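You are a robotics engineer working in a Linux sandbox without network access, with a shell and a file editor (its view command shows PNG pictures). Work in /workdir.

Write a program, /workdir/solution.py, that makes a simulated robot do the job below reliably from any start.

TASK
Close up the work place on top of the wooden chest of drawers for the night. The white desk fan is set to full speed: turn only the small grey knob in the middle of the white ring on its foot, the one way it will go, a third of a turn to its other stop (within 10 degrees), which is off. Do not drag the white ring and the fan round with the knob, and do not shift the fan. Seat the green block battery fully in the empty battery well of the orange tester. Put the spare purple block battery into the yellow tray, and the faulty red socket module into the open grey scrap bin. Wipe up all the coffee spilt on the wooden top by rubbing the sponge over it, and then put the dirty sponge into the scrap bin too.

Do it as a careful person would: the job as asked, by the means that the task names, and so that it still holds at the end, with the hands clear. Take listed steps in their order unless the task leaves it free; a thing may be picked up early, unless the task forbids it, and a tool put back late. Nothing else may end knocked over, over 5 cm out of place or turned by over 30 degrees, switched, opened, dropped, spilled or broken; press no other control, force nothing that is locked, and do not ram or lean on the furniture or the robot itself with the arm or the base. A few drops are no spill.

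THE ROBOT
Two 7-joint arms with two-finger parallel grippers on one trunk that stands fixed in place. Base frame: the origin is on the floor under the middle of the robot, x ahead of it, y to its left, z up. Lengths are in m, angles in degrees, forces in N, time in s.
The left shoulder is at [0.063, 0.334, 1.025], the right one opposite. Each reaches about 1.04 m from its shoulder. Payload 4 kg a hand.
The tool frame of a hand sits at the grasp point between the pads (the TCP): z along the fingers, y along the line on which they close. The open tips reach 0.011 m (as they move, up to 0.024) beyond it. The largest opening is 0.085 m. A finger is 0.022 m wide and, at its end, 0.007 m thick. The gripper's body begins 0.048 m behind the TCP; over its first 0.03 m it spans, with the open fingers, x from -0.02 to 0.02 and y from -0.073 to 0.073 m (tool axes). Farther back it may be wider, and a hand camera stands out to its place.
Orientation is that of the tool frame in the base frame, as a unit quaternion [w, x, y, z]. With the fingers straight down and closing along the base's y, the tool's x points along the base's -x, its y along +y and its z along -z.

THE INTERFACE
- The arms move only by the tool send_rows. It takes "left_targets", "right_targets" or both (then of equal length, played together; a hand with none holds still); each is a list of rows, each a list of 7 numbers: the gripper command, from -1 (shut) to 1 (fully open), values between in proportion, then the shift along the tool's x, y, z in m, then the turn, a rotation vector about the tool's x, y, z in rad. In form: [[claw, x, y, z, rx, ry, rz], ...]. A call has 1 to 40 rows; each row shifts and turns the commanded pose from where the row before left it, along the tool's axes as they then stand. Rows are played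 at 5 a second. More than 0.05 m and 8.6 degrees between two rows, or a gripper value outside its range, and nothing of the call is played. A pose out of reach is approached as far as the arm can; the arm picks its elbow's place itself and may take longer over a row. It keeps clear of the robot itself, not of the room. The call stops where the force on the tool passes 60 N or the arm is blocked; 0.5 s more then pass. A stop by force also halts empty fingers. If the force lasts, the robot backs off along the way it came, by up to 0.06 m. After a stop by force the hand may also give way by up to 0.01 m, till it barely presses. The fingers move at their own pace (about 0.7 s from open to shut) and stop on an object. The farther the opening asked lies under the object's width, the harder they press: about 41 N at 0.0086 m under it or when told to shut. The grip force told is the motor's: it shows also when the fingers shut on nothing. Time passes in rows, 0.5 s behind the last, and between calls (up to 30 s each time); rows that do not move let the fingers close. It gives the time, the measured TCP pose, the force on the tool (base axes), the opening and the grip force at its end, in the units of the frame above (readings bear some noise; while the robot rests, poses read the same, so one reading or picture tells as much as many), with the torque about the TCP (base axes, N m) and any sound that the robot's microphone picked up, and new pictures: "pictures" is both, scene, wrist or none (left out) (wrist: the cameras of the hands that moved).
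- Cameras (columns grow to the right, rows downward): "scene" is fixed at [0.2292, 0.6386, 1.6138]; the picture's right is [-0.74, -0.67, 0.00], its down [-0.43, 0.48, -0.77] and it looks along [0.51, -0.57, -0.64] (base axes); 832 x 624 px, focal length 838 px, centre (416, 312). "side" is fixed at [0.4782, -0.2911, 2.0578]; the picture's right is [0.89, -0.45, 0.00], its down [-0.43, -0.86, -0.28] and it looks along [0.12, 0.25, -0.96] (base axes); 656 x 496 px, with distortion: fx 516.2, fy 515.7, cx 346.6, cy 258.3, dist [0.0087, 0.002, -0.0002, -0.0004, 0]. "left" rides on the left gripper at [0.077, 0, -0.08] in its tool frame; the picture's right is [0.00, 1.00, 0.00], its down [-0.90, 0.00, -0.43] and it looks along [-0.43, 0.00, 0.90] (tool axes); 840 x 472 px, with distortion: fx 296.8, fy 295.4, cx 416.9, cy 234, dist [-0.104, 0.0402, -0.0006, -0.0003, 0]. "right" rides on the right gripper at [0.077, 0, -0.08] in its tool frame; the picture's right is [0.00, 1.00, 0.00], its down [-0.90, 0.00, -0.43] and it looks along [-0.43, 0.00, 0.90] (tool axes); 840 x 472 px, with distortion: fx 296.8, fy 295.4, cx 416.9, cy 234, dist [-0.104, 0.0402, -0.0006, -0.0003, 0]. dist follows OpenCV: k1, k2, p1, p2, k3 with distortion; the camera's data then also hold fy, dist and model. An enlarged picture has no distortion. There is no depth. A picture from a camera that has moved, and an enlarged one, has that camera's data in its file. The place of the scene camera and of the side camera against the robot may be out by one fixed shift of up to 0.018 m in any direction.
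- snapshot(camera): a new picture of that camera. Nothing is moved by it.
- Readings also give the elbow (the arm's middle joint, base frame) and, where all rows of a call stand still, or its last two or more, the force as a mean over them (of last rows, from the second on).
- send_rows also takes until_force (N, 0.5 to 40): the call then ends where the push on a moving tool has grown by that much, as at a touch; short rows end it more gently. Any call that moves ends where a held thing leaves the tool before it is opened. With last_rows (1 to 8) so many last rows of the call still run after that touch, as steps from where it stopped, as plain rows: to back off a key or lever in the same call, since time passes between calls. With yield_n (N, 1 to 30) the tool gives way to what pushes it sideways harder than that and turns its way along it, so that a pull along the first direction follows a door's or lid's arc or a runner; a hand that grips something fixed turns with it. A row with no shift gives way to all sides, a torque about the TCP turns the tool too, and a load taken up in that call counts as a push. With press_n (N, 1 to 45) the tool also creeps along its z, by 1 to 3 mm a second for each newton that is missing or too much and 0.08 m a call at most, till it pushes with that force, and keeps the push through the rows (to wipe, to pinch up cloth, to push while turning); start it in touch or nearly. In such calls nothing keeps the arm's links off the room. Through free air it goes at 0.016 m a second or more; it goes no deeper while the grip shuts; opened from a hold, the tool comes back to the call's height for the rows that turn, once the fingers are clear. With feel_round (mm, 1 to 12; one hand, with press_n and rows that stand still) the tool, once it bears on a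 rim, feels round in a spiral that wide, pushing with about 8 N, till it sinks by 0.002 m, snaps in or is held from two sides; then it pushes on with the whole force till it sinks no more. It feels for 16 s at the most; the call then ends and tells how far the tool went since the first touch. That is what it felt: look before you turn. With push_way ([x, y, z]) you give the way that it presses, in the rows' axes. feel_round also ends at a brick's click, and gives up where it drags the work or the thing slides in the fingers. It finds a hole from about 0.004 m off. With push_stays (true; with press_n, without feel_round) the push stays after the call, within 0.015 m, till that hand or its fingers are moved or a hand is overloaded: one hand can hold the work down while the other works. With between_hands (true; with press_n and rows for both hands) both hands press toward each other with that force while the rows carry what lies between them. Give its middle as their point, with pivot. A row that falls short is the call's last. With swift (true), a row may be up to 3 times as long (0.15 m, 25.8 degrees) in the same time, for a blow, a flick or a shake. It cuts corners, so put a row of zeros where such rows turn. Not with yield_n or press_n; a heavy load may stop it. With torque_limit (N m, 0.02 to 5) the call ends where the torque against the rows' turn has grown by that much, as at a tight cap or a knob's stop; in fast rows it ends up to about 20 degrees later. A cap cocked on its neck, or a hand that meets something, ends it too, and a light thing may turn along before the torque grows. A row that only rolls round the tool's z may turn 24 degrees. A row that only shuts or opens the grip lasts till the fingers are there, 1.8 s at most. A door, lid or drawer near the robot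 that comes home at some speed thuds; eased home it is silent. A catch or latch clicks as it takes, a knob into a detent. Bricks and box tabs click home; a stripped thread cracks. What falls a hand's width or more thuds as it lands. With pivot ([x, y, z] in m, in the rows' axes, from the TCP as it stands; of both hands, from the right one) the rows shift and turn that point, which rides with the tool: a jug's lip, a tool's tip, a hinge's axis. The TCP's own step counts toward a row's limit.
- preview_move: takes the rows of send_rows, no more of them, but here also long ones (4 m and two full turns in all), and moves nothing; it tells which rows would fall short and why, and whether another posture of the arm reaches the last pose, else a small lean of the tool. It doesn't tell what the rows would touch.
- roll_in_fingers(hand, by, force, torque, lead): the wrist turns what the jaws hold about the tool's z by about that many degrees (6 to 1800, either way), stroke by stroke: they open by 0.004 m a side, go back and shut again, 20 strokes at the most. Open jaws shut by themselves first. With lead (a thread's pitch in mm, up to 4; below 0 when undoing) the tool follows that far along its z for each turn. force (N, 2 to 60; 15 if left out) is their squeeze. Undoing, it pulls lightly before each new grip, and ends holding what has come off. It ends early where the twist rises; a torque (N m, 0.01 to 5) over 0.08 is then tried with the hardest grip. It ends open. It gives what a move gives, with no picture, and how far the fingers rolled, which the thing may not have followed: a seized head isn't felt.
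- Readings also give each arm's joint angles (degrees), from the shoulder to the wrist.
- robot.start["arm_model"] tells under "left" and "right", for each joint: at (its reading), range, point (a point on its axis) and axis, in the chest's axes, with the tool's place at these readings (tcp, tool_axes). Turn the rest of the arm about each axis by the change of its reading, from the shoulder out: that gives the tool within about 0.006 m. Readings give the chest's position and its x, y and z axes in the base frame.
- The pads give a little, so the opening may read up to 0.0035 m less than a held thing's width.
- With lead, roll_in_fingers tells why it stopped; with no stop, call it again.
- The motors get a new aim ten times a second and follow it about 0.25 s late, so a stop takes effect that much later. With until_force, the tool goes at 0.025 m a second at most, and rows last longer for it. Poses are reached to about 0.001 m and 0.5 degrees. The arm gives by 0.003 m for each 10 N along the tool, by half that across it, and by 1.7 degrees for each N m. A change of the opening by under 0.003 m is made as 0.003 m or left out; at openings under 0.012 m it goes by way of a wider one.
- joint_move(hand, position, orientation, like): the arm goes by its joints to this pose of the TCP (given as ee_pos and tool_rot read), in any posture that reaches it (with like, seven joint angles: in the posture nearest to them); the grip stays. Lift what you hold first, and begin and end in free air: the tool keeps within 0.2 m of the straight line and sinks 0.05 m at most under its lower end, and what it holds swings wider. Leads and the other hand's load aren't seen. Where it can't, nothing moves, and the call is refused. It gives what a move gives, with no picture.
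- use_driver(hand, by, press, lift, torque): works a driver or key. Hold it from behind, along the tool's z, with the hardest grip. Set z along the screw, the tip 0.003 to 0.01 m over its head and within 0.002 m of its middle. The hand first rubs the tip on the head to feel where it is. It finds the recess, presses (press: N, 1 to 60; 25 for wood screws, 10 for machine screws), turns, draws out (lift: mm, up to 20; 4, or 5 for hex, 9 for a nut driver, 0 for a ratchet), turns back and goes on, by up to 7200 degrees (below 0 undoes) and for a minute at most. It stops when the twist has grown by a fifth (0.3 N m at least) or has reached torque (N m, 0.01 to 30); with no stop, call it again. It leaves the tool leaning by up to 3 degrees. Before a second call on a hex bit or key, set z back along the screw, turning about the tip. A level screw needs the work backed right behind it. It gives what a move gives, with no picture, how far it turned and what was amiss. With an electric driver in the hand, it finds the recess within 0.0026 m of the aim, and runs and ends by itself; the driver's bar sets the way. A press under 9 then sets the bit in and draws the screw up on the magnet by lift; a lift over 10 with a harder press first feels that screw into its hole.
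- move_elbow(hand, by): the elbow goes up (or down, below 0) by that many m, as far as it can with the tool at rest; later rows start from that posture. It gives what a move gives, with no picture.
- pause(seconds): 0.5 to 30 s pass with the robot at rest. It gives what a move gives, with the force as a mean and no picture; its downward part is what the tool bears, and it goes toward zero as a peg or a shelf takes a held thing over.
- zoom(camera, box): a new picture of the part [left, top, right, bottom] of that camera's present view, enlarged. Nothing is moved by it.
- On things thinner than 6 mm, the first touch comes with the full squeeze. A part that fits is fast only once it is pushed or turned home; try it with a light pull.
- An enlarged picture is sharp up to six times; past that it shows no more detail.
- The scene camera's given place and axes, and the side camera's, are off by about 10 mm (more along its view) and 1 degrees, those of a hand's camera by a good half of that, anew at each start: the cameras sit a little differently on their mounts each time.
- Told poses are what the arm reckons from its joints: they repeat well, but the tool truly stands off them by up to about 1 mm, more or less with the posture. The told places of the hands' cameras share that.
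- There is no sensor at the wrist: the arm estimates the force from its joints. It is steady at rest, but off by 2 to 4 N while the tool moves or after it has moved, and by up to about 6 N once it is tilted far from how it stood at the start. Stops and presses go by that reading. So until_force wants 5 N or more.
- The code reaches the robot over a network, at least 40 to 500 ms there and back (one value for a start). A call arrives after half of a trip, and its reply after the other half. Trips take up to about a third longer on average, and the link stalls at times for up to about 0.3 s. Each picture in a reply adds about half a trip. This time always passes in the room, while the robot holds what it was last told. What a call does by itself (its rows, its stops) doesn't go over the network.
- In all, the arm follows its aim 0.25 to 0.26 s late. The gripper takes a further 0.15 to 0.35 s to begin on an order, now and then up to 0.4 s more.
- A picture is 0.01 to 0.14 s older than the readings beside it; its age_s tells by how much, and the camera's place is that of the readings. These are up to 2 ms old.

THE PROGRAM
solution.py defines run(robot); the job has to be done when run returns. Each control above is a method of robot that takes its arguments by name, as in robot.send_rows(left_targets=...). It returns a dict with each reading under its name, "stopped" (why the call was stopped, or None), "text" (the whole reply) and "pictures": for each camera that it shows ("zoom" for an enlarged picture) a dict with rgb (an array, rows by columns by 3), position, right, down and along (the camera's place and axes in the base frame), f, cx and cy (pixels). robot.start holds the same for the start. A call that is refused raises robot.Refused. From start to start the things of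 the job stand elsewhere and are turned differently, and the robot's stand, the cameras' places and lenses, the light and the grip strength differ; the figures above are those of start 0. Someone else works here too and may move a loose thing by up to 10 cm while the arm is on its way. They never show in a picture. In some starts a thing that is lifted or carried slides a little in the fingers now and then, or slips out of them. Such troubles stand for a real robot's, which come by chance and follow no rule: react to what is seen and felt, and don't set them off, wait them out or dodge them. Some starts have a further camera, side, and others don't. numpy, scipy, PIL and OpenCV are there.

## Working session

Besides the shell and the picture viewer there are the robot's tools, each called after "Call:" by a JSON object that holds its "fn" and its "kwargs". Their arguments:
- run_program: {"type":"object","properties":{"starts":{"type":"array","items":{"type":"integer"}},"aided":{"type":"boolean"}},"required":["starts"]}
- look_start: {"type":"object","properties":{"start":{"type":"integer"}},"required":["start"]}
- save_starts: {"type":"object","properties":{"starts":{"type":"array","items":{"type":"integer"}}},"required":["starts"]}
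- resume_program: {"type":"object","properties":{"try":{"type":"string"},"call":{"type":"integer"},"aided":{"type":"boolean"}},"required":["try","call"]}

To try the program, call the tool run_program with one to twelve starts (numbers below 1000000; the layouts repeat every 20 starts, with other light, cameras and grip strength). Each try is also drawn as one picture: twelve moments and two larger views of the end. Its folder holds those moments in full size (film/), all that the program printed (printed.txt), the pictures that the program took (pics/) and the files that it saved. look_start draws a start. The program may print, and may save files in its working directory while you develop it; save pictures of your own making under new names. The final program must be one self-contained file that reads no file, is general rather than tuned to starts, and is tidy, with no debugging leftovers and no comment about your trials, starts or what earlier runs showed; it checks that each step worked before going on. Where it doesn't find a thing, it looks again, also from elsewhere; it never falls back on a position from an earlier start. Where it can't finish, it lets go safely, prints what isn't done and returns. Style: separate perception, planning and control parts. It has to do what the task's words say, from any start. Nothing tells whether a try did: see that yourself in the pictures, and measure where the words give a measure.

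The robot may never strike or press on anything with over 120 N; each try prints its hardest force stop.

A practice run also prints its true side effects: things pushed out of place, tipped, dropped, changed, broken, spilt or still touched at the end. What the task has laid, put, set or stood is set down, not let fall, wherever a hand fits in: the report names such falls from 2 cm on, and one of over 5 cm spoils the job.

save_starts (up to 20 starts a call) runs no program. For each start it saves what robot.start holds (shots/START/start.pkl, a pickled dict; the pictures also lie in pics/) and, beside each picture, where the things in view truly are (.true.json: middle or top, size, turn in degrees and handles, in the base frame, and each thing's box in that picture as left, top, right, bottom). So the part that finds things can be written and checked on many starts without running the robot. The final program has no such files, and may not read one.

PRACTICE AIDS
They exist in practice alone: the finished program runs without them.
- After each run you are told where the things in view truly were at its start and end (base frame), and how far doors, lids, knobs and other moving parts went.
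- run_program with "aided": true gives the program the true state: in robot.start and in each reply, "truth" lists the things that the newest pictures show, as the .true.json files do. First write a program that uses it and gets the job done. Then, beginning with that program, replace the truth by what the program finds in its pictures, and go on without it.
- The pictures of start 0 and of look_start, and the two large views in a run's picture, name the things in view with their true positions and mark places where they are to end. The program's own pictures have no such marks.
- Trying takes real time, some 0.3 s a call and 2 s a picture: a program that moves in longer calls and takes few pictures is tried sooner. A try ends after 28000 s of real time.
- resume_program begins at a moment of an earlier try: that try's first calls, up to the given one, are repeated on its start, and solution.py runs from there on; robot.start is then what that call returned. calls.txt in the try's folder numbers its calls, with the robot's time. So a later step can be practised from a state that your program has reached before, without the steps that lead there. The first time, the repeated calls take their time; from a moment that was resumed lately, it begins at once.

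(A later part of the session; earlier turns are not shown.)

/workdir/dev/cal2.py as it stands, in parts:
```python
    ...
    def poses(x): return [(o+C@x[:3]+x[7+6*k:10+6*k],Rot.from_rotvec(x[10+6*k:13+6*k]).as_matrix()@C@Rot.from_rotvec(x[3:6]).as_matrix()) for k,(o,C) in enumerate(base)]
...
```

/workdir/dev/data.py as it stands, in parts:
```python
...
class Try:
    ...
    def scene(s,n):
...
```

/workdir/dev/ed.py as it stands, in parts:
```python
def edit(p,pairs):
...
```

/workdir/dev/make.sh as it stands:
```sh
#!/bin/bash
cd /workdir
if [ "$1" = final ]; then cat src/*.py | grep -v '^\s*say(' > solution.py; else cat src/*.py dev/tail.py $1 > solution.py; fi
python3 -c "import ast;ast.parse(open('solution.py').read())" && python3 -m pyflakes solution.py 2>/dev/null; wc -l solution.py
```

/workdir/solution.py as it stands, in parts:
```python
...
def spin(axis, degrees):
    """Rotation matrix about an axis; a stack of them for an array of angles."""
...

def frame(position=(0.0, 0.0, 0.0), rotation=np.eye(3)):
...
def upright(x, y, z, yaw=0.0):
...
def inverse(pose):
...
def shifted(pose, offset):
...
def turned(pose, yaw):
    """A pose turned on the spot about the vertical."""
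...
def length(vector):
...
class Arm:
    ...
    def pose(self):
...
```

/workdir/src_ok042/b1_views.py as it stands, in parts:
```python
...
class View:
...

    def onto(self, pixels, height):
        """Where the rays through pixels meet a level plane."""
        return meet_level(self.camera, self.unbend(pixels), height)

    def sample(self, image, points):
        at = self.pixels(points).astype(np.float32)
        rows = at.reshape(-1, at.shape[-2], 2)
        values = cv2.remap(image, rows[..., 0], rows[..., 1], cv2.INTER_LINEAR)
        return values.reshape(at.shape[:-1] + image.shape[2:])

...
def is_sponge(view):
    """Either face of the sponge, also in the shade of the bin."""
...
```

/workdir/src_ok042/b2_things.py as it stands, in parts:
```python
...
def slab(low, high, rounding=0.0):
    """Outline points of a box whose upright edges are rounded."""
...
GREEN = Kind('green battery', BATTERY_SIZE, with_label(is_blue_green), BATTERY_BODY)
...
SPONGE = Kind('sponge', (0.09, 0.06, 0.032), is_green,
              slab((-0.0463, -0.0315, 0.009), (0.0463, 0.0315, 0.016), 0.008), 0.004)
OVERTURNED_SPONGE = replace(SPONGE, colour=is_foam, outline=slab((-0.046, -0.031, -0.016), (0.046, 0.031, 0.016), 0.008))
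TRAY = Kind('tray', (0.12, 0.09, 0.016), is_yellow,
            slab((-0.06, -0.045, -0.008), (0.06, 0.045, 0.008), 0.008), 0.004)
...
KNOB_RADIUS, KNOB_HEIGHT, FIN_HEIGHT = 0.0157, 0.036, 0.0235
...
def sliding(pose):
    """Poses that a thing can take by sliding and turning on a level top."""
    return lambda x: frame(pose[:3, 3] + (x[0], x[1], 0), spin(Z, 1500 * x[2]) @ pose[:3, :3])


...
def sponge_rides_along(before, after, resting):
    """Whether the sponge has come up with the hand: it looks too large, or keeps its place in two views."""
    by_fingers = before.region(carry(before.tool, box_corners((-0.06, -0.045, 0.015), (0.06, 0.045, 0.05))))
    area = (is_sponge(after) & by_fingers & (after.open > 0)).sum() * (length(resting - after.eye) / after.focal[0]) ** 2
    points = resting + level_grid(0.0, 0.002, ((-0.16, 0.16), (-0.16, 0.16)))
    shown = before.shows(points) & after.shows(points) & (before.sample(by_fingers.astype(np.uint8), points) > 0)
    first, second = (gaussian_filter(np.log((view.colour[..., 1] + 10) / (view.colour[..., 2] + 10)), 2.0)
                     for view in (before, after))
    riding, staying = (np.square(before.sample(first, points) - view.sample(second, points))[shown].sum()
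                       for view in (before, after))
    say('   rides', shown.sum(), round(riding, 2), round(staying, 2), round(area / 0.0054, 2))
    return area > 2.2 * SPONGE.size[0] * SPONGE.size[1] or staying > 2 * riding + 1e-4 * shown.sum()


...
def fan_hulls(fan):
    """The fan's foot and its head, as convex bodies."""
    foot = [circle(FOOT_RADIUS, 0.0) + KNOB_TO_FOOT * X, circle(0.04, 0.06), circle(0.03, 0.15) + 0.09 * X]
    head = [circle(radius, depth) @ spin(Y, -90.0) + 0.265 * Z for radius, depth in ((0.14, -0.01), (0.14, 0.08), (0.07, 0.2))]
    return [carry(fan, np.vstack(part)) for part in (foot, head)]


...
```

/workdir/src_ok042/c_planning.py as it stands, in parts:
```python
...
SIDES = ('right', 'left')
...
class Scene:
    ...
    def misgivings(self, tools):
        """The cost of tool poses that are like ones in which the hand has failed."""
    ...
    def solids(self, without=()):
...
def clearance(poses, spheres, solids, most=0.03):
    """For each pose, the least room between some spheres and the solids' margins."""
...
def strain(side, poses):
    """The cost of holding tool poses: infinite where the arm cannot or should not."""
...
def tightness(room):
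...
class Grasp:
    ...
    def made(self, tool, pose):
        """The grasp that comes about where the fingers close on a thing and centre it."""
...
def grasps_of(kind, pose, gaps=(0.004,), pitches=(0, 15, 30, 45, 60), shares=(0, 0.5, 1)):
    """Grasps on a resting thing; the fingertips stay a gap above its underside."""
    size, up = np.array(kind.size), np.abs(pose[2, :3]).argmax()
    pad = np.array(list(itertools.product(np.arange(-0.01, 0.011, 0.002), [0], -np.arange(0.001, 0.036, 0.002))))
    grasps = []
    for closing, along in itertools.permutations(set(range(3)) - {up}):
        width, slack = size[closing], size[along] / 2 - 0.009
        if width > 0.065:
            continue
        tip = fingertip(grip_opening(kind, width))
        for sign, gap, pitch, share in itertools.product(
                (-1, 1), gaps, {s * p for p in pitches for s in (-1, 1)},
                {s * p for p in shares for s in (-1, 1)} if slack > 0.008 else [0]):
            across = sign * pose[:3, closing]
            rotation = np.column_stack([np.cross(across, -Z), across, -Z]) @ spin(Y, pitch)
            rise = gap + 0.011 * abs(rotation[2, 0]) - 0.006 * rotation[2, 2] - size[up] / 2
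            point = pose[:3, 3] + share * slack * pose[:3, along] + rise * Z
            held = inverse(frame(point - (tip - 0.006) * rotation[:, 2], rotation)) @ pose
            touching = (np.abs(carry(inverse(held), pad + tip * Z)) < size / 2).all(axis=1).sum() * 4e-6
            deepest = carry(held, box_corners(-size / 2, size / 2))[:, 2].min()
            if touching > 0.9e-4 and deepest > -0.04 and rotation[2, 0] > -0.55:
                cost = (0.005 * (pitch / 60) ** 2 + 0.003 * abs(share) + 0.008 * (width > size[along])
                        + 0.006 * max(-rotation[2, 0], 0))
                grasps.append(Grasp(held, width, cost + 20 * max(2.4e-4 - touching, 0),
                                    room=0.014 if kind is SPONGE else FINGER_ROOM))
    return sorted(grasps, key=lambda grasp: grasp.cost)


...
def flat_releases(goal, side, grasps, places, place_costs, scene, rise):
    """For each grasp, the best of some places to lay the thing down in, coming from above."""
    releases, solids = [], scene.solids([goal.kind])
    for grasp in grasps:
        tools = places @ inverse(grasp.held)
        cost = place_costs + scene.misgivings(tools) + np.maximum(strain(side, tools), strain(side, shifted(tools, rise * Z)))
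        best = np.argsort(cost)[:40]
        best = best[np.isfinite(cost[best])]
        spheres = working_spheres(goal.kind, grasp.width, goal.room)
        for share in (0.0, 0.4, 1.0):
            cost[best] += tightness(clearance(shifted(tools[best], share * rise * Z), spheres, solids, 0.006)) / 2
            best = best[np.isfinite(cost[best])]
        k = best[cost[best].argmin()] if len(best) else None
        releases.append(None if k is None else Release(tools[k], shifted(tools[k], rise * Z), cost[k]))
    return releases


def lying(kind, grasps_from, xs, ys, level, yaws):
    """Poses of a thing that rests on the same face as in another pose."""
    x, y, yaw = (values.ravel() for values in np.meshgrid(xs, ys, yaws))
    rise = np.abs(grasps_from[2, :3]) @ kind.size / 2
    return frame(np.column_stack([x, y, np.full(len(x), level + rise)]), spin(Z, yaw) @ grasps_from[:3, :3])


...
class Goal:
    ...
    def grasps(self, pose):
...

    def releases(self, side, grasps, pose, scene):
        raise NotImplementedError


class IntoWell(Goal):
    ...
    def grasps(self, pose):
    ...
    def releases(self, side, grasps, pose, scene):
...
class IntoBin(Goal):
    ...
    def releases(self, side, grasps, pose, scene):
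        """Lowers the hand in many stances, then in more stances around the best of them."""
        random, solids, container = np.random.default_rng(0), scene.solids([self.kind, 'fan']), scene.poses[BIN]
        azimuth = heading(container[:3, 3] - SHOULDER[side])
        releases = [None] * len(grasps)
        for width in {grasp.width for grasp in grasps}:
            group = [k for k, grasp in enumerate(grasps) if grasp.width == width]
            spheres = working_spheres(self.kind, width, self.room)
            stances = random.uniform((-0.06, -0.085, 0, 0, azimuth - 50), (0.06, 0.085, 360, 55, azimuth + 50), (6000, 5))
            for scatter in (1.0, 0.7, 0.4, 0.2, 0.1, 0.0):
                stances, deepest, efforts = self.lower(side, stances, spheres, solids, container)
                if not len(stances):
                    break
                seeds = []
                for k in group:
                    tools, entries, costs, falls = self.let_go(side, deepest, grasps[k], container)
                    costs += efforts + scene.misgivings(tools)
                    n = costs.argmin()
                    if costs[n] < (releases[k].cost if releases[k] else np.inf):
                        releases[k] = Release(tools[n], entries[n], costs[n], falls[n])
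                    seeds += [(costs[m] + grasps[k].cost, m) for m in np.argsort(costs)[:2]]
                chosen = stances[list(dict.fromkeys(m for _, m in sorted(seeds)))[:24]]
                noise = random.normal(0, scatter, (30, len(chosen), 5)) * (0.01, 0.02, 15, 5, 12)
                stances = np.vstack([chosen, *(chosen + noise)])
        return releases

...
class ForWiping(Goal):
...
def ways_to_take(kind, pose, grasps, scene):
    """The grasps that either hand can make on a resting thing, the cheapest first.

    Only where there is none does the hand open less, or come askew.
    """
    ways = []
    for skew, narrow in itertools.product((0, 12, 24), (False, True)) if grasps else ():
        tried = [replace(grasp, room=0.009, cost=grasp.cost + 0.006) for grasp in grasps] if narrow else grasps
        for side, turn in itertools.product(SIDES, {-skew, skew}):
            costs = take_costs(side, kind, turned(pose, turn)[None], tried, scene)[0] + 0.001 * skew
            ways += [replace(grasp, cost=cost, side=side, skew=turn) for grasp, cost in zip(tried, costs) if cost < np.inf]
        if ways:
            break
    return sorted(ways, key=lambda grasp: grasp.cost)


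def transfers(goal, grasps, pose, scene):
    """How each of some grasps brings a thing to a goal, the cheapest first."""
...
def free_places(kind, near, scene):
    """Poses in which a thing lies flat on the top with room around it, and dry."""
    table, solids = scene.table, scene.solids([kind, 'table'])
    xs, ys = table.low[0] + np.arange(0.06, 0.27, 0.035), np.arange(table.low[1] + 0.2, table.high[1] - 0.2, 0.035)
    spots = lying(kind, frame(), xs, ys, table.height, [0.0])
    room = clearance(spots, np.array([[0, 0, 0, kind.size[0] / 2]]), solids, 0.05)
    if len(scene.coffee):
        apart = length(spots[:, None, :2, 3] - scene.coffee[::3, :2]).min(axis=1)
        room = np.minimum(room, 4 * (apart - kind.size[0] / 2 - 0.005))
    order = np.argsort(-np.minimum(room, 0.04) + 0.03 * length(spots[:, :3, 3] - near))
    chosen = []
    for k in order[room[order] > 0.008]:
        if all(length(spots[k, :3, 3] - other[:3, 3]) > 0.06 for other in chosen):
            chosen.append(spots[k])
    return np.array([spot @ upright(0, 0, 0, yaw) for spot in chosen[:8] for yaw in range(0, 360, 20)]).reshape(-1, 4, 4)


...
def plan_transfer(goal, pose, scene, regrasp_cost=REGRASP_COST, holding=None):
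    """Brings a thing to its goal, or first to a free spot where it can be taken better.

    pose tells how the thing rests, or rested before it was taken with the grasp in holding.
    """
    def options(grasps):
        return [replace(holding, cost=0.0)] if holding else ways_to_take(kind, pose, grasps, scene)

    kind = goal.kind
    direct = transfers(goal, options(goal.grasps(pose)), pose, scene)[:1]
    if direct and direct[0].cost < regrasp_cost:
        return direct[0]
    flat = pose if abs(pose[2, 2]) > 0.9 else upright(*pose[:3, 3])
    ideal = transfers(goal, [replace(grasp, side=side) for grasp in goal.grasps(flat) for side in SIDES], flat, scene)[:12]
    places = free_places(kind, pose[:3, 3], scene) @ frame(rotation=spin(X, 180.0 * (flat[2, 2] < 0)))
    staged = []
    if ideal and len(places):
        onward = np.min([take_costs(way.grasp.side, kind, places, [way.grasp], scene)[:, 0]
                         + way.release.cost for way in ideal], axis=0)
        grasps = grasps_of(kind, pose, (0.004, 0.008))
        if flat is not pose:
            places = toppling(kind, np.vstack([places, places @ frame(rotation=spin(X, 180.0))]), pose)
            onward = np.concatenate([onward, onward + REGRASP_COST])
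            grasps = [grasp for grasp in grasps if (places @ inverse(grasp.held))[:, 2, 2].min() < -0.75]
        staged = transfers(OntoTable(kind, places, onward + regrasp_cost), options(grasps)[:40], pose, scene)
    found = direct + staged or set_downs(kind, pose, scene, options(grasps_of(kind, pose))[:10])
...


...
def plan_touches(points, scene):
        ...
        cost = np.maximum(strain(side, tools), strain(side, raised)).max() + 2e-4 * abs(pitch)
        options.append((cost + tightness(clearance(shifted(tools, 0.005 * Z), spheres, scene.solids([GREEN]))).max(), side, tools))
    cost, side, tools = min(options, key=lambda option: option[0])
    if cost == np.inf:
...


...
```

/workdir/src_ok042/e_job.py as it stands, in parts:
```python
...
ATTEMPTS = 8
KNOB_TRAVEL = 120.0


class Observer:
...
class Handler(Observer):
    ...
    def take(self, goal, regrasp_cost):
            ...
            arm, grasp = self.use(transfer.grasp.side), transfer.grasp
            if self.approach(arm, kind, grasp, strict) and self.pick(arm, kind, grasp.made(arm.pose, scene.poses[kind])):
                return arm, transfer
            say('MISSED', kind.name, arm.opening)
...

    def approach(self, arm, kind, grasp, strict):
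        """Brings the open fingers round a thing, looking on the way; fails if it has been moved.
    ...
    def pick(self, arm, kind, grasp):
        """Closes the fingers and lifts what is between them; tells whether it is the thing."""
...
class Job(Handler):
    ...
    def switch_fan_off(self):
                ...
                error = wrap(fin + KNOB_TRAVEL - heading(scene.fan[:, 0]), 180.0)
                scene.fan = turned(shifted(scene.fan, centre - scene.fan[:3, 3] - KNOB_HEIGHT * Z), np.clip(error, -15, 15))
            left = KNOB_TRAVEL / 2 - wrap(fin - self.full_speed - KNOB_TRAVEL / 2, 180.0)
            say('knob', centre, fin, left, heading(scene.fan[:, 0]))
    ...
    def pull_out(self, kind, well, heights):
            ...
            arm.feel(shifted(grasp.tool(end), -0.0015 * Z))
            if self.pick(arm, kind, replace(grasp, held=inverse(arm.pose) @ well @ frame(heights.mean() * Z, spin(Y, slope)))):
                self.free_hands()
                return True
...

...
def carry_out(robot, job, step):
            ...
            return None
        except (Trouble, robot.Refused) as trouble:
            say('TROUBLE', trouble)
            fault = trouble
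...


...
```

```bash
cd /workdir/dev; python3 - <<'E'
from ed import edit
edit('src/b1_views.py',[(('    def onto(self','    def sample(self'),'')])
edit('src/b2_things.py',[
("OVERTURNED_SPONGE = replace(SPONGE, colour=is_foam, outline=slab(","OVERTURNED_SPONGE = replace(SPONGE, colour=is_foam,\n                            outline=slab("),
("    area = (is_sponge(after) & by_fingers & (after.open > 0)).sum() * (length(resting - after.eye) / after.focal[0]) ** 2\n",
 "    pixels = (is_sponge(after) & by_fingers & (after.open > 0)).sum()\n    area = pixels * (length(resting - after.eye) / after.focal[0]) ** 2\n"),
("+ 0.265 * Z for radius, depth in ((0.14","+ 0.265 * Z\n            for radius, depth in ((0.14"),
])
edit('src/c_planning.py',[
("        cost = place_costs + scene.misgivings(tools) + np.maximum(strain(side, tools), strain(side, shifted(tools, rise * Z)))\n",
 "        effort = np.maximum(strain(side, tools), strain(side, shifted(tools, rise * Z)))\n        cost = place_costs + scene.misgivings(tools) + effort\n"),
("random.uniform((-0.06, -0.085, 0, 0, azimuth - 50), (0.06,","random.uniform((-0.06, -0.085, 0, 0, azimuth - 50),\n                                     (0.06,"),
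("side=side, skew=turn) for grasp, cost in zip(tried, costs)","side=side, skew=turn)\n                     for grasp, cost in zip(tried, costs)"),
("    return np.array([spot @ upright(0, 0, 0, yaw) for spot in chosen[:8] for yaw in range(0, 360, 20)]).reshape(-1, 4, 4)\n",
 "    places = [spot @ upright(0, 0, 0, yaw) for spot in chosen[:8] for yaw in range(0, 360, 20)]\n    return np.array(places).reshape(-1, 4, 4)\n"),
("    ideal = transfers(goal, [replace(grasp, side=side) for grasp in goal.grasps(flat) for side in SIDES], flat, scene)[:12]\n",
 "    suitable = [replace(grasp, side=side) for grasp in goal.grasps(flat) for side in SIDES]\n    ideal = transfers(goal, suitable, flat, scene)[:12]\n"),
("        options.append((cost + tightness(clearance(shifted(tools, 0.005 * Z), spheres, scene.solids([GREEN]))).max(), side, tools))\n",
 "        room = clearance(shifted(tools, 0.005 * Z), spheres, scene.solids([GREEN]))\n        options.append((cost + tightness(room).max(), side, tools))\n"),
("def lying(kind, grasps_from, xs,","def lying(kind, pose, xs,"),
("np.abs(grasps_from[2, :3])","np.abs(pose[2, :3])"),("@ grasps_from[:3, :3]","@ pose[:3, :3]"),
("    def releases(self, side, grasps, pose, scene):\n        raise NotImplementedError\n",
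 "    def releases(self, side, grasps, pose, scene):\n        \"\"\"For each grasp, the best way to let go, or None.\"\"\"\n        raise NotImplementedError\n"),
])
edit('src/e_job.py',[
("            if self.approach(arm, kind, grasp, strict) and self.pick(arm, kind, grasp.made(arm.pose, scene.poses[kind])):\n",
 "            if (self.approach(arm, kind, grasp, strict)\n                    and self.pick(arm, kind, grasp.made(arm.pose, scene.poses[kind]))):\n"),
("                scene.fan = turned(shifted(scene.fan, centre - scene.fan[:3, 3] - KNOB_HEIGHT * Z), np.clip(error, -15, 15))\n",
 "                scene.fan = turned(frame(centre - KNOB_HEIGHT * Z, scene.fan[:3, :3]), np.clip(error, -15, 15))\n"),
("            if self.pick(arm, kind, replace(grasp, held=inverse(arm.pose) @ well @ frame(heights.mean() * Z, spin(Y, slope)))):\n",
 "            askew = well @ frame(heights.mean() * Z, spin(Y, slope))\n            if self.pick(arm, kind, replace(grasp, held=inverse(arm.pose) @ askew)):\n"),
("        except (Trouble, robot.Refused) as trouble:\n","        except (Trouble, robot.Refused, *DEGENERATE) as trouble:\n"),
("KNOB_TRAVEL = 120.0\n","KNOB_TRAVEL = 120.0\nDEGENERATE = (ValueError, IndexError, cv2.error)  # A picture or a plan with nothing in it to work on.\n"),
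])
E
cd ..; dev/make.sh final; python3 dev/unused.py; awk 'length>120' solution.py; grep -n '#' solution.py | grep -v -E '# (=|-)' ; grep -n -i -E 'trial|start [0-9]|earlier run|debug|practice' solution.py; python3 -c "import solution"; sed -n '/^def carry_out/,$p' solution.py
```

```text
2490 solution.py
unused local leeway release
unused local releases scene
unused local releases side
unused local releases grasps
unused local releases pose
unused local releases pose
unused local releases pose
19:# Geometry
180:# Perception
1000:# Planning
1712:# Control
1905:# The job
1914:DEGENERATE = (ValueError, IndexError, cv2.error)  # A picture or a plan with nothing in it to work on.
617:    trials = np.array(list(itertools.product(np.linspace(-1, 1, 21), repeat=3)))
623:        score, count = np.zeros(len(trials)), 0
635:                score += np.sqrt(np.interp(trials @ slope, offsets, step))
639:        centre, span = centre + trials[score.argmax()] * span, span / 5
def carry_out(robot, job, step):
    """Tries a step up to three times; gives what went wrong, or None."""
    fault = None
    for _ in range(3):
        try:
            if fault:
                job.regroup()
            step()
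            return None
        except (Trouble, robot.Refused, *DEGENERATE) as trouble:
            fault = trouble
    return fault


def run(robot):
    job = Job(robot)
    steps = {'switch the fan off': job.switch_fan_off,
             'seat the green battery in the tester': job.seat_battery,
             'put the purple battery into the tray': job.store_spare,
             'put the red module into the scrap bin': job.scrap_module,
             'wipe up the coffee': job.wipe_up_coffee,
             'put the sponge into the scrap bin': job.scrap_sponge}
    blind = carry_out(robot, job, job.survey)
    for name, step in steps.items():
        fault = blind or carry_out(robot, job, step)
        if fault:
            print(f'Not done: {name} ({fault}).')
            carry_out(robot, job, job.regroup)
            carry_out(robot, job, job.free_hands)
    fault = carry_out(robot, job, job.stand_clear)
    if fault:
        print(f'Not done: take the hands away ({fault}).')
```

```bash
cd /workdir; sed -i 's/\btrials\b/guesses/g' src/b2_things.py; dev/make.sh final; python3 -c "import solution"; sed -n '/^def snap/,/^@dataclass/p' solution.py | grep -n guesses; md5sum solution.py; cp solution.py dev/final_043.py; cat dev/ends.py
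```

```text
2490 solution.py
6:    guesses = np.array(list(itertools.product(np.linspace(-1, 1, 21), repeat=3)))
12:        score, count = np.zeros(len(guesses)), 0
24:                score += np.sqrt(np.interp(guesses @ slope, offsets, step))
28:        centre, span = centre + guesses[score.argmax()] * span, span / 5
764734d4522e0e4a05a18008aa423301  solution.py
import sys,glob,cv2,numpy as np
ims=[]
for d in sorted(glob.glob(f'/workdir/runs/{sys.argv[1]}_*')):
    im=cv2.imread(sorted(glob.glob(d+'/film/*.png'))[-1]); h,w=im.shape[:2]
    im=cv2.resize(im,(400,int(400*h/w)),interpolation=cv2.INTER_AREA); cv2.putText(im,d[-3:],(4,18),0,0.6,(0,0,255),2); ims.append(im)
while len(ims)%4: ims.append(ims[0]*0)
cv2.imwrite('/workdir/view/m.png',np.vstack([np.hstack(ims[i:i+4]) for i in range(0,len(ims),4)]))
```

Call:
{"fn": "run_program", "kwargs": {"starts": [302,304,305,307,308,310,311,313,314,317], "aided": false}}

```text
start 302: the program ran to its end; ended at 366 s after 265 calls; force stops 0; side effects: none; picture: runs/043_start302/film.png
truly, at the start (base frame, m): desk fan speed dial middle [0.747, -0.413, 0.887], turned to 120.0 degrees (shut 0.0, open 120.0); block battery middle [0.617, -0.373, 0.848], turned -159.0 degrees; battery well top [0.731, -0.115, 0.86], turned 180.0 degrees; block battery middle [0.778, -0.237, 0.848], turned -23.0 degrees; parts tray middle [0.89, -0.07, 0.848], turned -90.0 degrees; socket module middle [0.612, 0.055, 0.849], turned -114.0 degrees; scrap bin middle [0.916, 0.137, 0.902], turned 4.0 degrees; sponge middle [0.629, 0.271, 0.856]; tester switch middle [0.674, -0.074, 0.881], slid to 0.0 (shut 0.0, open 0.016)
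truly, at the end (base frame, m): desk fan speed dial middle [0.747, -0.413, 0.887], turned to 0.1 degrees (shut 0.0, open 120.0); block battery middle [0.729, -0.116, 0.868], turned -180.0 degrees; battery well top [0.729, -0.116, 0.86], turned 179.0 degrees; block battery middle [0.904, -0.093, 0.85], turned 38.0 degrees; parts tray middle [0.89, -0.07, 0.848], turned -90.0 degrees; socket module middle [0.931, 0.074, 0.855], turned -56.0 degrees; scrap bin middle [0.916, 0.137, 0.902], turned 4.0 degrees; sponge middle [0.925, 0.146, 0.891]; desk fan vanes middle [0.774, -0.42, 1.105], turned to 437255.8 degrees (shut 0.0, open 180.0); kitchen scale tare button middle [0.634, 0.415, 0.859], slid to -0.0 (shut 0.0, open 0.002); kitchen scale middle [0.72, 0.47, 0.849], turned -90.0 degrees; desk fan middle [0.815, -0.431, 1.039], turned -105.0 degrees; tester switch middle [0.673, -0.074, 0.881], slid to 0.0 (shut 0.0, open 0.016)
truly, parts that move: desk fan speed dial turns from 0 (shut) to 120 (open) degrees: 120 at the start, 0.1 to 120 on the way, 0.1 at the end; tester switch slides from 0 (shut) to 16 (open) mm: 0 at the start, 0 to 0 on the way, 0 at the end; desk fan vanes turns from 0 (shut) to 180 (open) degrees: 107808 at the start, 107808 to 437256 on the way, 437256 at the end; kitchen scale tare button slides from 0 (shut) to 2 (open) mm: -0 at the start, -0 to -0 on the way, -0 at the end; top left drawer unit drawer slides from 0 (shut) to 353 (open) mm: 0 at the start, 0 to 0 on the way, 0 at the end; silver terminal screw turns from 0 (shut) to 720 (open) degrees: 0 at the start, 0 to 0 on the way, 0 at the end; brass terminal screw turns from 0 (shut) to 720 (open) degrees: 0 at the start, 0 to 0 on the way, 0 at the end; top right drawer unit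 drawer slides from 0 (shut) to 353 (open) mm: 0 at the start, 0 to 0 on the way, 0 at the end

start 304: the program ran to its end; ended at 370 s after 268 calls; force stops 0; side effects: none; picture: runs/043_start304/film.png
truly, at the start (base frame, m): desk fan speed dial middle [0.697, -0.413, 0.887], turned to 120.0 degrees (shut 0.0, open 120.0); block battery middle [0.582, -0.229, 0.848], turned 175.0 degrees; battery well top [0.681, -0.115, 0.86], turned 180.0 degrees; block battery middle [0.661, -0.205, 0.848], turned 170.0 degrees; parts tray middle [0.84, -0.07, 0.848], turned -90.0 degrees; socket module middle [0.68, 0.028, 0.849], turned -158.0 degrees; scrap bin middle [0.865, 0.145, 0.902], turned -98.0 degrees; sponge middle [0.58, 0.284, 0.856]; tester switch middle [0.624, -0.074, 0.881], slid to 0.0 (shut 0.0, open 0.016); continuity tester middle [0.65, -0.09, 0.861], turned 180.0 degrees
truly, at the end (base frame, m): desk fan speed dial middle [0.697, -0.413, 0.887], turned to 0.1 degrees (shut 0.0, open 120.0); block battery middle [0.676, -0.115, 0.868], turned -180.0 degrees; battery well top [0.676, -0.116, 0.86], turned 179.0 degrees; block battery middle [0.851, -0.094, 0.85], turned -130.0 degrees; parts tray middle [0.84, -0.07, 0.848], turned -90.0 degrees; socket module middle [0.876, 0.127, 0.853], turned 141.0 degrees; scrap bin middle [0.865, 0.145, 0.902], turned -98.0 degrees; sponge middle [0.893, 0.142, 0.875]; desk fan vanes middle [0.724, -0.421, 1.105], turned to 430167.2 degrees (shut 0.0, open 180.0); kitchen scale tare button middle [0.584, 0.415, 0.859], slid to -0.0 (shut 0.0, open 0.002); desk fan middle [0.765, -0.432, 1.039], turned -105.0 degrees; kitchen scale middle [0.67, 0.47, 0.849], turned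 -90.0 degrees; tester switch middle [0.62, -0.074, 0.881], slid to 0.0 (shut 0.0, open 0.016); continuity tester middle [0.646, -0.091, 0.861], turned 179.0 degrees
truly, parts that move: desk fan speed dial turns from 0 (shut) to 120 (open) degrees: 120 at the start, 0.1 to 120 on the way, 0.1 at the end; tester switch slides from 0 (shut) to 16 (open) mm: 0 at the start, 0 to 0 on the way, 0 at the end; desk fan vanes turns from 0 (shut) to 180 (open) degrees: 108777 at the start, 108777 to 430167 on the way, 430167 at the end; kitchen scale tare button slides from 0 (shut) to 2 (open) mm: -0 at the start, -0 to -0 on the way, -0 at the end; top left drawer unit drawer slides from 0 (shut) to 353 (open) mm: 0 at the start, 0 to 0 on the way, 0 at the end; brass terminal screw turns from 0 (shut) to 720 (open) degrees: 0 at the start, 0 to 0 on the way, 0 at the end; silver terminal screw turns from 0 (shut) to 720 (open) degrees: 0 at the start, 0 to 0 on the way, 0 at the end; top right drawer unit drawer slides from 0 (shut) to 353 (open) mm: 0 at the start, 0 to 0 on the way, 0 at the end

start 305: the program ran to its end; ended at 342 s after 243 calls; force stops 0; side effects: none; picture: runs/043_start305/film.png
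truly, at the start (base frame, m): desk fan speed dial middle [0.697, -0.363, 0.887], turned to 120.0 degrees (shut 0.0, open 120.0); block battery middle [0.589, -0.164, 0.848], turned -137.0 degrees; battery well top [0.681, -0.065, 0.86], turned 180.0 degrees; block battery middle [0.588, -0.263, 0.848], turned 76.0 degrees; parts tray middle [0.84, -0.02, 0.848], turned -90.0 degrees; socket module middle [0.622, 0.082, 0.849], turned -177.0 degrees; scrap bin middle [0.85, 0.251, 0.902], turned -25.0 degrees; sponge middle [0.661, 0.304, 0.856]; tester switch middle [0.624, -0.024, 0.881], slid to 0.0 (shut 0.0, open 0.016); continuity tester middle [0.65, -0.04, 0.861], turned 180.0 degrees; kitchen scale tare button middle [0.584, 0.465, 0.859], slid to -0.0 (shut 0.0, open 0.002)
truly, at the end (base frame, m): desk fan speed dial middle [0.697, -0.363, 0.887], turned to 0.2 degrees (shut 0.0, open 120.0); block battery middle [0.678, -0.065, 0.868], turned -180.0 degrees; battery well top [0.678, -0.066, 0.86], turned 179.0 degrees; block battery middle [0.847, -0.05, 0.85], turned 32.0 degrees; parts tray middle [0.84, -0.02, 0.848], turned -90.0 degrees; socket module middle [0.883, 0.261, 0.853], turned -156.0 degrees; scrap bin middle [0.85, 0.251, 0.902], turned -25.0 degrees; sponge middle [0.833, 0.217, 0.867]; desk fan vanes middle [0.724, -0.371, 1.105], turned to 444925.6 degrees (shut 0.0, open 180.0); kitchen scale tare button middle [0.584, 0.465, 0.859], slid to -0.0 (shut 0.0, open 0.002); desk fan middle [0.765, -0.382, 1.039], turned -105.0 degrees; kitchen scale middle [0.67, 0.52, 0.849], turned -90.0 degrees
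truly, parts that move: desk fan speed dial turns from 0 (shut) to 120 (open) degrees: 120 at the start, 0.2 to 120 on the way, 0.2 at the end; tester switch slides from 0 (shut) to 16 (open) mm: 0 at the start, 0 to 0 on the way, 0 at the end; kitchen scale tare button slides from 0 (shut) to 2 (open) mm: -0 at the start, -0 to -0 on the way, -0 at the end; desk fan vanes turns from 0 (shut) to 180 (open) degrees: 109914 at the start, 109914 to 444926 on the way, 444926 at the end; brass terminal screw turns from 0 (shut) to 720 (open) degrees: 0 at the start, 0 to 0 on the way, 0 at the end; silver terminal screw turns from 0 (shut) to 720 (open) degrees: 0 at the start, 0 to 0 on the way, 0 at the end; top left drawer unit drawer slides from 0 (shut) to 353 (open) mm: 0 at the start, 0 to 0 on the way, 0 at the end; top right drawer unit drawer slides from 0 (shut) to 353 (open) mm: 0 at the start, 0 to 0 on the way, 0 at the end

start 307: the program ran to its end; ended at 421 s after 279 calls; force stops 0; side effects: socket module was let fall 3 cm into its place; picture: runs/043_start307/film.png
truly, at the start (base frame, m): desk fan speed dial middle [0.697, -0.413, 0.887], turned to 120.0 degrees (shut 0.0, open 120.0); block battery middle [0.727, -0.006, 0.848], turned 6.0 degrees; battery well top [0.681, -0.115, 0.86], turned 180.0 degrees; block battery middle [0.799, -0.232, 0.848], turned -121.0 degrees; parts tray middle [0.84, -0.07, 0.848], turned -90.0 degrees; socket module middle [0.658, -0.004, 0.849], turned 32.0 degrees; scrap bin middle [0.903, 0.165, 0.902], turned -170.0 degrees; sponge middle [0.629, 0.306, 0.856]
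truly, at the end (base frame, m): desk fan speed dial middle [0.697, -0.413, 0.887], turned to 0.0 degrees (shut 0.0, open 120.0); block battery middle [0.678, -0.115, 0.868], turned 179.0 degrees; battery well top [0.678, -0.116, 0.86], turned 179.0 degrees; block battery middle [0.857, -0.059, 0.85], turned -75.0 degrees; parts tray middle [0.84, -0.07, 0.848], turned -90.0 degrees; socket module middle [0.927, 0.117, 0.855], turned 18.0 degrees; scrap bin middle [0.903, 0.165, 0.902], turned -170.0 degrees; sponge middle [0.921, 0.181, 0.86]; desk fan vanes middle [0.724, -0.421, 1.105], turned to 466346.5 degrees (shut 0.0, open 180.0); kitchen scale tare button middle [0.584, 0.415, 0.859], slid to -0.0 (shut 0.0, open 0.002); desk fan middle [0.764, -0.432, 1.039], turned -105.0 degrees; kitchen scale middle [0.67, 0.47, 0.849], turned -90.0 degrees; tester switch middle [0.622, -0.074, 0.881], slid to 0.0 (shut 0.0, open 0.016); continuity tester middle [0.647, -0.09, 0.861], turned 179.0 degrees
truly, parts that move: desk fan speed dial turns from 0 (shut) to 120 (open) degrees: 120 at the start, -0 to 120 on the way, 0 at the end; desk fan vanes turns from 0 (shut) to 180 (open) degrees: 109746 at the start, 109746 to 466346 on the way, 466346 at the end; tester switch slides from 0 (shut) to 16 (open) mm: 0 at the start, 0 to 0 on the way, 0 at the end; kitchen scale tare button slides from 0 (shut) to 2 (open) mm: -0 at the start, -0 to -0 on the way, -0 at the end; top left drawer unit drawer slides from 0 (shut) to 353 (open) mm: 0 at the start, 0 to 0 on the way, 0 at the end; brass terminal screw turns from 0 (shut) to 720 (open) degrees: 0 at the start, 0 to 0 on the way, 0 at the end; silver terminal screw turns from 0 (shut) to 720 (open) degrees: 0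 at the start, 0 to 0 on the way, 0 at the end; top right drawer unit drawer slides from 0 (shut) to 353 (open) mm: 0 at the start, 0 to 0 on the way, 0 at the end

start 308: the program ran to its end; ended at 397 s after 273 calls; force stops 0; side effects: none; picture: runs/043_start308/film.png
truly, at the start (base frame, m): desk fan speed dial middle [0.697, -0.413, 0.887], turned to 120.0 degrees (shut 0.0, open 120.0); block battery middle [0.656, -0.235, 0.848], turned -17.0 degrees; battery well top [0.681, -0.115, 0.86], turned 180.0 degrees; block battery middle [0.783, -0.223, 0.848], turned 128.0 degrees; parts tray middle [0.84, -0.07, 0.848], turned -90.0 degrees; socket module middle [0.743, -0.136, 0.849], turned 81.0 degrees; scrap bin middle [0.868, 0.157, 0.902], turned -81.0 degrees; sponge middle [0.619, 0.32, 0.856]; tester switch middle [0.624, -0.074, 0.881], slid to 0.0 (shut 0.0, open 0.016)
truly, at the end (base frame, m): desk fan speed dial middle [0.697, -0.413, 0.887], turned to 0.0 degrees (shut 0.0, open 120.0); block battery middle [0.677, -0.116, 0.868], turned 179.0 degrees; battery well top [0.678, -0.116, 0.86], turned 179.0 degrees; block battery middle [0.852, -0.094, 0.85], turned -158.0 degrees; parts tray middle [0.84, -0.07, 0.848], turned -90.0 degrees; socket module middle [0.881, 0.14, 0.853], turned 56.0 degrees; scrap bin middle [0.868, 0.157, 0.902], turned -81.0 degrees; sponge middle [0.918, 0.16, 0.872]; desk fan vanes middle [0.724, -0.421, 1.105], turned to 460477.9 degrees (shut 0.0, open 180.0); kitchen scale tare button middle [0.584, 0.415, 0.859], slid to -0.0 (shut 0.0, open 0.002); desk fan middle [0.764, -0.432, 1.039], turned -105.0 degrees; kitchen scale middle [0.67, 0.47, 0.849], turned -90.0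 degrees; tester switch middle [0.622, -0.074, 0.881], slid to 0.0 (shut 0.0, open 0.016); continuity tester middle [0.647, -0.09, 0.861], turned 179.0 degrees
truly, parts that move: desk fan speed dial turns from 0 (shut) to 120 (open) degrees: 120 at the start, -0 to 120 on the way, 0 at the end; tester switch slides from 0 (shut) to 16 (open) mm: 0 at the start, 0 to 0 on the way, 0 at the end; desk fan vanes turns from 0 (shut) to 180 (open) degrees: 107303 at the start, 107303 to 460478 on the way, 460478 at the end; kitchen scale tare button slides from 0 (shut) to 2 (open) mm: -0 at the start, -0 to -0 on the way, -0 at the end; top left drawer unit drawer slides from 0 (shut) to 353 (open) mm: 0 at the start, 0 to 0 on the way, 0 at the end; brass terminal screw turns from 0 (shut) to 720 (open) degrees: 0 at the start, 0 to 0 on the way, 0 at the end; silver terminal screw turns from 0 (shut) to 720 (open) degrees: 0 at the start, 0 to 0 on the way, 0 at the end; top right drawer unit drawer slides from 0 (shut) to 353 (open) mm: 0 at the start, 0 to 0 on the way, 0 at the end

start 310: the program ran to its end; ended at 370 s after 258 calls; force stops 0; side effects: socket module was let fall 2 cm into its place; picture: runs/043_start310/film.png
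truly, at the start (base frame, m): desk fan speed dial middle [0.747, -0.413, 0.887], turned to 120.0 degrees (shut 0.0, open 120.0); block battery middle [0.633, 0.011, 0.848], turned 98.0 degrees; battery well top [0.731, -0.115, 0.86], turned 180.0 degrees; block battery middle [0.616, -0.376, 0.848], turned -53.0 degrees; parts tray middle [0.89, -0.07, 0.848], turned -90.0 degrees; socket module middle [0.812, 0.146, 0.849], turned -151.0 degrees; scrap bin middle [0.93, 0.21, 0.902], turned 180.0 degrees; sponge middle [0.643, 0.263, 0.856]
truly, at the end (base frame, m): desk fan speed dial middle [0.747, -0.413, 0.887], turned to 0.0 degrees (shut 0.0, open 120.0); block battery middle [0.727, -0.115, 0.868], turned 180.0 degrees; battery well top [0.728, -0.116, 0.86], turned 179.0 degrees; block battery middle [0.877, -0.101, 0.85], turned -21.0 degrees; parts tray middle [0.89, -0.07, 0.848], turned -90.0 degrees; socket module middle [0.972, 0.147, 0.853], turned -39.0 degrees; scrap bin middle [0.93, 0.21, 0.902], turned 180.0 degrees; sponge middle [0.937, 0.199, 0.893]; desk fan vanes middle [0.774, -0.421, 1.105], turned to 448027.3 degrees (shut 0.0, open 180.0); kitchen scale tare button middle [0.634, 0.415, 0.859], slid to -0.0 (shut 0.0, open 0.002); kitchen scale middle [0.72, 0.47, 0.849], turned -90.0 degrees; desk fan middle [0.815, -0.432, 1.039], turned -105.0 degrees
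truly, parts that move: desk fan speed dial turns from 0 (shut) to 120 (open) degrees: 120 at the start, -0 to 120 on the way, 0 at the end; desk fan vanes turns from 0 (shut) to 180 (open) degrees: 109240 at the start, 109240 to 448027 on the way, 448027 at the end; tester switch slides from 0 (shut) to 16 (open) mm: 0 at the start, 0 to 0 on the way, 0 at the end; kitchen scale tare button slides from 0 (shut) to 2 (open) mm: -0 at the start, -0 to -0 on the way, -0 at the end; top left drawer unit drawer slides from 0 (shut) to 353 (open) mm: 0 at the start, 0 to 0 on the way, 0 at the end; top right drawer unit drawer slides from 0 (shut) to 353 (open) mm: 0 at the start, 0 to 0 on the way, 0 at the end; brass terminal screw turns from 0 (shut) to 720 (open) degrees: 0 at the start, 0 to 0 on the way, 0 at the end; silver terminal screw turns from 0 (shut) to 720 (open) degrees: 0 at the start, 0 to 0 on the way, 0 at the end

start 311: the program ran to its end; ended at 366 s after 240 calls; force stops 0; side effects: none; picture: runs/043_start311/film.png
truly, at the start (base frame, m): desk fan speed dial middle [0.697, -0.413, 0.887], turned to 120.0 degrees (shut 0.0, open 120.0); block battery middle [0.634, 0.004, 0.848], turned 103.0 degrees; battery well top [0.681, -0.115, 0.86], turned 180.0 degrees; block battery middle [0.594, -0.37, 0.848], turned 77.0 degrees; parts tray middle [0.84, -0.07, 0.848], turned -90.0 degrees; socket module middle [0.58, -0.002, 0.849], turned -125.0 degrees; scrap bin middle [0.88, 0.132, 0.902], turned 174.0 degrees; sponge middle [0.652, 0.239, 0.856]
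truly, at the end (base frame, m): desk fan speed dial middle [0.697, -0.413, 0.887], turned to 0.0 degrees (shut 0.0, open 120.0); block battery middle [0.678, -0.115, 0.868], turned 179.0 degrees; battery well top [0.678, -0.116, 0.86], turned 179.0 degrees; block battery middle [0.853, -0.096, 0.85], turned -134.0 degrees; parts tray middle [0.84, -0.07, 0.848], turned -90.0 degrees; socket module middle [0.895, 0.113, 0.853], turned -164.0 degrees; scrap bin middle [0.88, 0.132, 0.902], turned 174.0 degrees; sponge middle [0.894, 0.177, 0.86]; desk fan vanes middle [0.724, -0.421, 1.105], turned to 454607.9 degrees (shut 0.0, open 180.0); kitchen scale tare button middle [0.584, 0.415, 0.859], slid to -0.0 (shut 0.0, open 0.002); desk fan middle [0.764, -0.432, 1.039], turned -105.0 degrees; kitchen scale middle [0.67, 0.47, 0.849], turned -90.0 degrees; tester switch middle [0.622, -0.074, 0.881], slid to 0.0 (shut 0.0, open 0.016); continuity tester middle [0.648, -0.09, 0.861], turned 179.0 degrees
truly, parts that move: desk fan speed dial turns from 0 (shut) to 120 (open) degrees: 120 at the start, 0 to 120 on the way, 0 at the end; desk fan vanes turns from 0 (shut) to 180 (open) degrees: 109114 at the start, 109114 to 454608 on the way, 454608 at the end; tester switch slides from 0 (shut) to 16 (open) mm: 0 at the start, 0 to 0 on the way, 0 at the end; kitchen scale tare button slides from 0 (shut) to 2 (open) mm: -0 at the start, -0 to -0 on the way, -0 at the end; top left drawer unit drawer slides from 0 (shut) to 353 (open) mm: 0 at the start, 0 to 0 on the way, 0 at the end; silver terminal screw turns from 0 (shut) to 720 (open) degrees: 0 at the start, 0 to 0 on the way, 0 at the end; brass terminal screw turns from 0 (shut) to 720 (open) degrees: 0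 at the start, 0 to 0 on the way, 0 at the end; top right drawer unit drawer slides from 0 (shut) to 353 (open) mm: 0 at the start, 0 to 0 on the way, 0 at the end

start 313: the program ran to its end; ended at 390 s after 256 calls; force stops 0; side effects: none; picture: runs/043_start313/film.png
truly, at the start (base frame, m): desk fan speed dial middle [0.697, -0.363, 0.887], turned to 120.0 degrees (shut 0.0, open 120.0); block battery middle [0.668, -0.175, 0.848], turned -19.0 degrees; battery well top [0.681, -0.065, 0.86], turned 180.0 degrees; block battery middle [0.742, -0.187, 0.848], turned -18.0 degrees; parts tray middle [0.84, -0.02, 0.848], turned -90.0 degrees; socket module middle [0.655, 0.079, 0.849], turned 106.0 degrees; scrap bin middle [0.868, 0.231, 0.902], turned -6.0 degrees; sponge middle [0.687, 0.357, 0.856]
truly, at the end (base frame, m): desk fan speed dial middle [0.697, -0.363, 0.887], turned to 0.0 degrees (shut 0.0, open 120.0); block battery middle [0.678, -0.066, 0.868], turned 180.0 degrees; battery well top [0.679, -0.066, 0.86], turned 179.0 degrees; block battery middle [0.852, -0.044, 0.85], turned 14.0 degrees; parts tray middle [0.84, -0.02, 0.848], turned -90.0 degrees; socket module middle [0.905, 0.228, 0.853], turned -53.0 degrees; scrap bin middle [0.868, 0.231, 0.902], turned -6.0 degrees; sponge middle [0.878, 0.221, 0.874]; desk fan vanes middle [0.724, -0.371, 1.105], turned to 468822.1 degrees (shut 0.0, open 180.0); kitchen scale tare button middle [0.584, 0.465, 0.859], slid to -0.0 (shut 0.0, open 0.002); desk fan middle [0.765, -0.382, 1.039], turned -105.0 degrees; kitchen scale middle [0.67, 0.52, 0.849], turned -90.0 degrees
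truly, parts that move: desk fan speed dial turns from 0 (shut) to 120 (open) degrees: 120 at the start, -0 to 120 on the way, 0 at the end; desk fan vanes turns from 0 (shut) to 180 (open) degrees: 110462 at the start, 110462 to 468822 on the way, 468822 at the end; kitchen scale tare button slides from 0 (shut) to 2 (open) mm: -0 at the start, -0 to -0 on the way, -0 at the end; tester switch slides from 0 (shut) to 16 (open) mm: 0 at the start, 0 to 0 on the way, 0 at the end; brass terminal screw turns from 0 (shut) to 720 (open) degrees: 0 at the start, 0 to 0 on the way, 0 at the end; silver terminal screw turns from 0 (shut) to 720 (open) degrees: 0 at the start, 0 to 0 on the way, 0 at the end; top left drawer unit drawer slides from 0 (shut) to 353 (open) mm: 0 at the start, 0 to 0 on the way, 0 at the end; top right drawer unit drawer slides from 0 (shut) to 353 (open) mm: 0 at the start, 0 to 0 on the way, 0 at the end

start 314: the program ran to its end; ended at 509 s after 382 calls; force stops 0; side effects: none; picture: runs/043_start314/film.png
truly, at the start (base frame, m): desk fan speed dial middle [0.747, -0.413, 0.887], turned to 120.0 degrees (shut 0.0, open 120.0); block battery middle [0.621, -0.286, 0.848], turned -155.0 degrees; battery well top [0.731, -0.115, 0.86], turned 180.0 degrees; block battery middle [0.734, -0.225, 0.848], turned -4.0 degrees; parts tray middle [0.89, -0.07, 0.848], turned -90.0 degrees; socket module middle [0.704, 0.026, 0.849], turned 118.0 degrees; scrap bin middle [0.95, 0.277, 0.902], turned -11.0 degrees; sponge middle [0.665, 0.315, 0.856]
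truly, at the end (base frame, m): desk fan speed dial middle [0.747, -0.413, 0.887], turned to 0.0 degrees (shut 0.0, open 120.0); block battery middle [0.729, -0.116, 0.868], turned -180.0 degrees; battery well top [0.729, -0.116, 0.86], turned 179.0 degrees; block battery middle [0.903, -0.049, 0.85], turned -42.0 degrees; parts tray middle [0.89, -0.07, 0.848], turned -90.0 degrees; socket module middle [0.961, 0.138, 0.851], turned -13.0 degrees; scrap bin middle [0.95, 0.277, 0.902], turned -11.0 degrees; sponge middle [0.96, 0.275, 0.891]; desk fan vanes middle [0.774, -0.421, 1.105], turned to 457411.8 degrees (shut 0.0, open 180.0); kitchen scale tare button middle [0.634, 0.415, 0.859], slid to -0.0 (shut 0.0, open 0.002); kitchen scale middle [0.72, 0.47, 0.849], turned -90.0 degrees; desk fan middle [0.814, -0.432, 1.039], turned -105.0 degrees; tester switch middle [0.672, -0.074, 0.881], slid to 0.0 (shut 0.0, open 0.016)
truly, parts that move: desk fan speed dial turns from 0 (shut) to 120 (open) degrees: 120 at the start, -0 to 120 on the way, 0 at the end; desk fan vanes turns from 0 (shut) to 180 (open) degrees: 108482 at the start, 108482 to 457412 on the way, 457412 at the end; tester switch slides from 0 (shut) to 16 (open) mm: 0 at the start, 0 to 0 on the way, 0 at the end; kitchen scale tare button slides from 0 (shut) to 2 (open) mm: -0 at the start, -0 to -0 on the way, -0 at the end; top left drawer unit drawer slides from 0 (shut) to 353 (open) mm: 0 at the start, 0 to 0 on the way, 0 at the end; brass terminal screw turns from 0 (shut) to 720 (open) degrees: 0 at the start, 0 to 0 on the way, 0 at the end; silver terminal screw turns from 0 (shut) to 720 (open) degrees: 0 at the start, 0 to 0 on the way, 0 at the end; top right drawer unit drawer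 slides from 0 (shut) to 353 (open) mm: 0 at the start, 0 to 0 on the way, 0 at the end
Not done: put the red module into the scrap bin (no way was found to take the red module).

start 317: the program ran to its end; ended at 366 s after 221 calls; force stops 0; side effects: none; picture: runs/043_start317/film.png
truly, at the start (base frame, m): desk fan speed dial middle [0.697, -0.413, 0.887], turned to 120.0 degrees (shut 0.0, open 120.0); block battery middle [0.561, -0.359, 0.848], turned 66.0 degrees; battery well top [0.681, -0.115, 0.86], turned 180.0 degrees; block battery middle [0.59, -0.29, 0.848], turned -103.0 degrees; parts tray middle [0.84, -0.07, 0.848], turned -90.0 degrees; socket module middle [0.566, 0.066, 0.849], turned -32.0 degrees; scrap bin middle [0.884, 0.142, 0.902], turned -173.0 degrees; sponge middle [0.621, 0.285, 0.856]; tester switch middle [0.624, -0.074, 0.881], slid to 0.0 (shut 0.0, open 0.016)
truly, at the end (base frame, m): desk fan speed dial middle [0.697, -0.413, 0.887], turned to 0.0 degrees (shut 0.0, open 120.0); block battery middle [0.677, -0.116, 0.868], turned 180.0 degrees; battery well top [0.677, -0.116, 0.86], turned 179.0 degrees; block battery middle [0.852, -0.093, 0.85], turned 47.0 degrees; parts tray middle [0.84, -0.07, 0.848], turned -90.0 degrees; socket module middle [0.914, 0.153, 0.853], turned -37.0 degrees; scrap bin middle [0.884, 0.142, 0.902], turned -173.0 degrees; sponge middle [0.899, 0.14, 0.876]; desk fan vanes middle [0.724, -0.421, 1.105], turned to 455036.1 degrees (shut 0.0, open 180.0); kitchen scale tare button middle [0.584, 0.415, 0.859], slid to -0.0 (shut 0.0, open 0.002); desk fan middle [0.764, -0.432, 1.039], turned -105.0 degrees; kitchen scale middle [0.67, 0.47, 0.849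], turned -90.0 degrees; tester switch middle [0.621, -0.074, 0.881], slid to 0.0 (shut 0.0, open 0.016); continuity tester middle [0.647, -0.091, 0.861], turned 179.0 degrees
truly, parts that move: desk fan speed dial turns from 0 (shut) to 120 (open) degrees: 120 at the start, -0 to 120 on the way, 0 at the end; tester switch slides from 0 (shut) to 16 (open) mm: 0 at the start, 0 to 0 on the way, 0 at the end; desk fan vanes turns from 0 (shut) to 180 (open) degrees: 107261 at the start, 107261 to 455036 on the way, 455036 at the end; kitchen scale tare button slides from 0 (shut) to 2 (open) mm: -0 at the start, -0 to -0 on the way, -0 at the end; top left drawer unit drawer slides from 0 (shut) to 353 (open) mm: 0 at the start, 0 to 0 on the way, 0 at the end; brass terminal screw turns from 0 (shut) to 720 (open) degrees: 0 at the start, 0 to 0 on the way, -0 at the end; silver terminal screw turns from 0 (shut) to 720 (open) degrees: 0 at the start, 0 to 0 on the way, 0 at the end; top right drawer unit drawer slides from 0 (shut) to 353 (open) mm: 0 at the start, 0 to 0 on the way, 0 at the end
```

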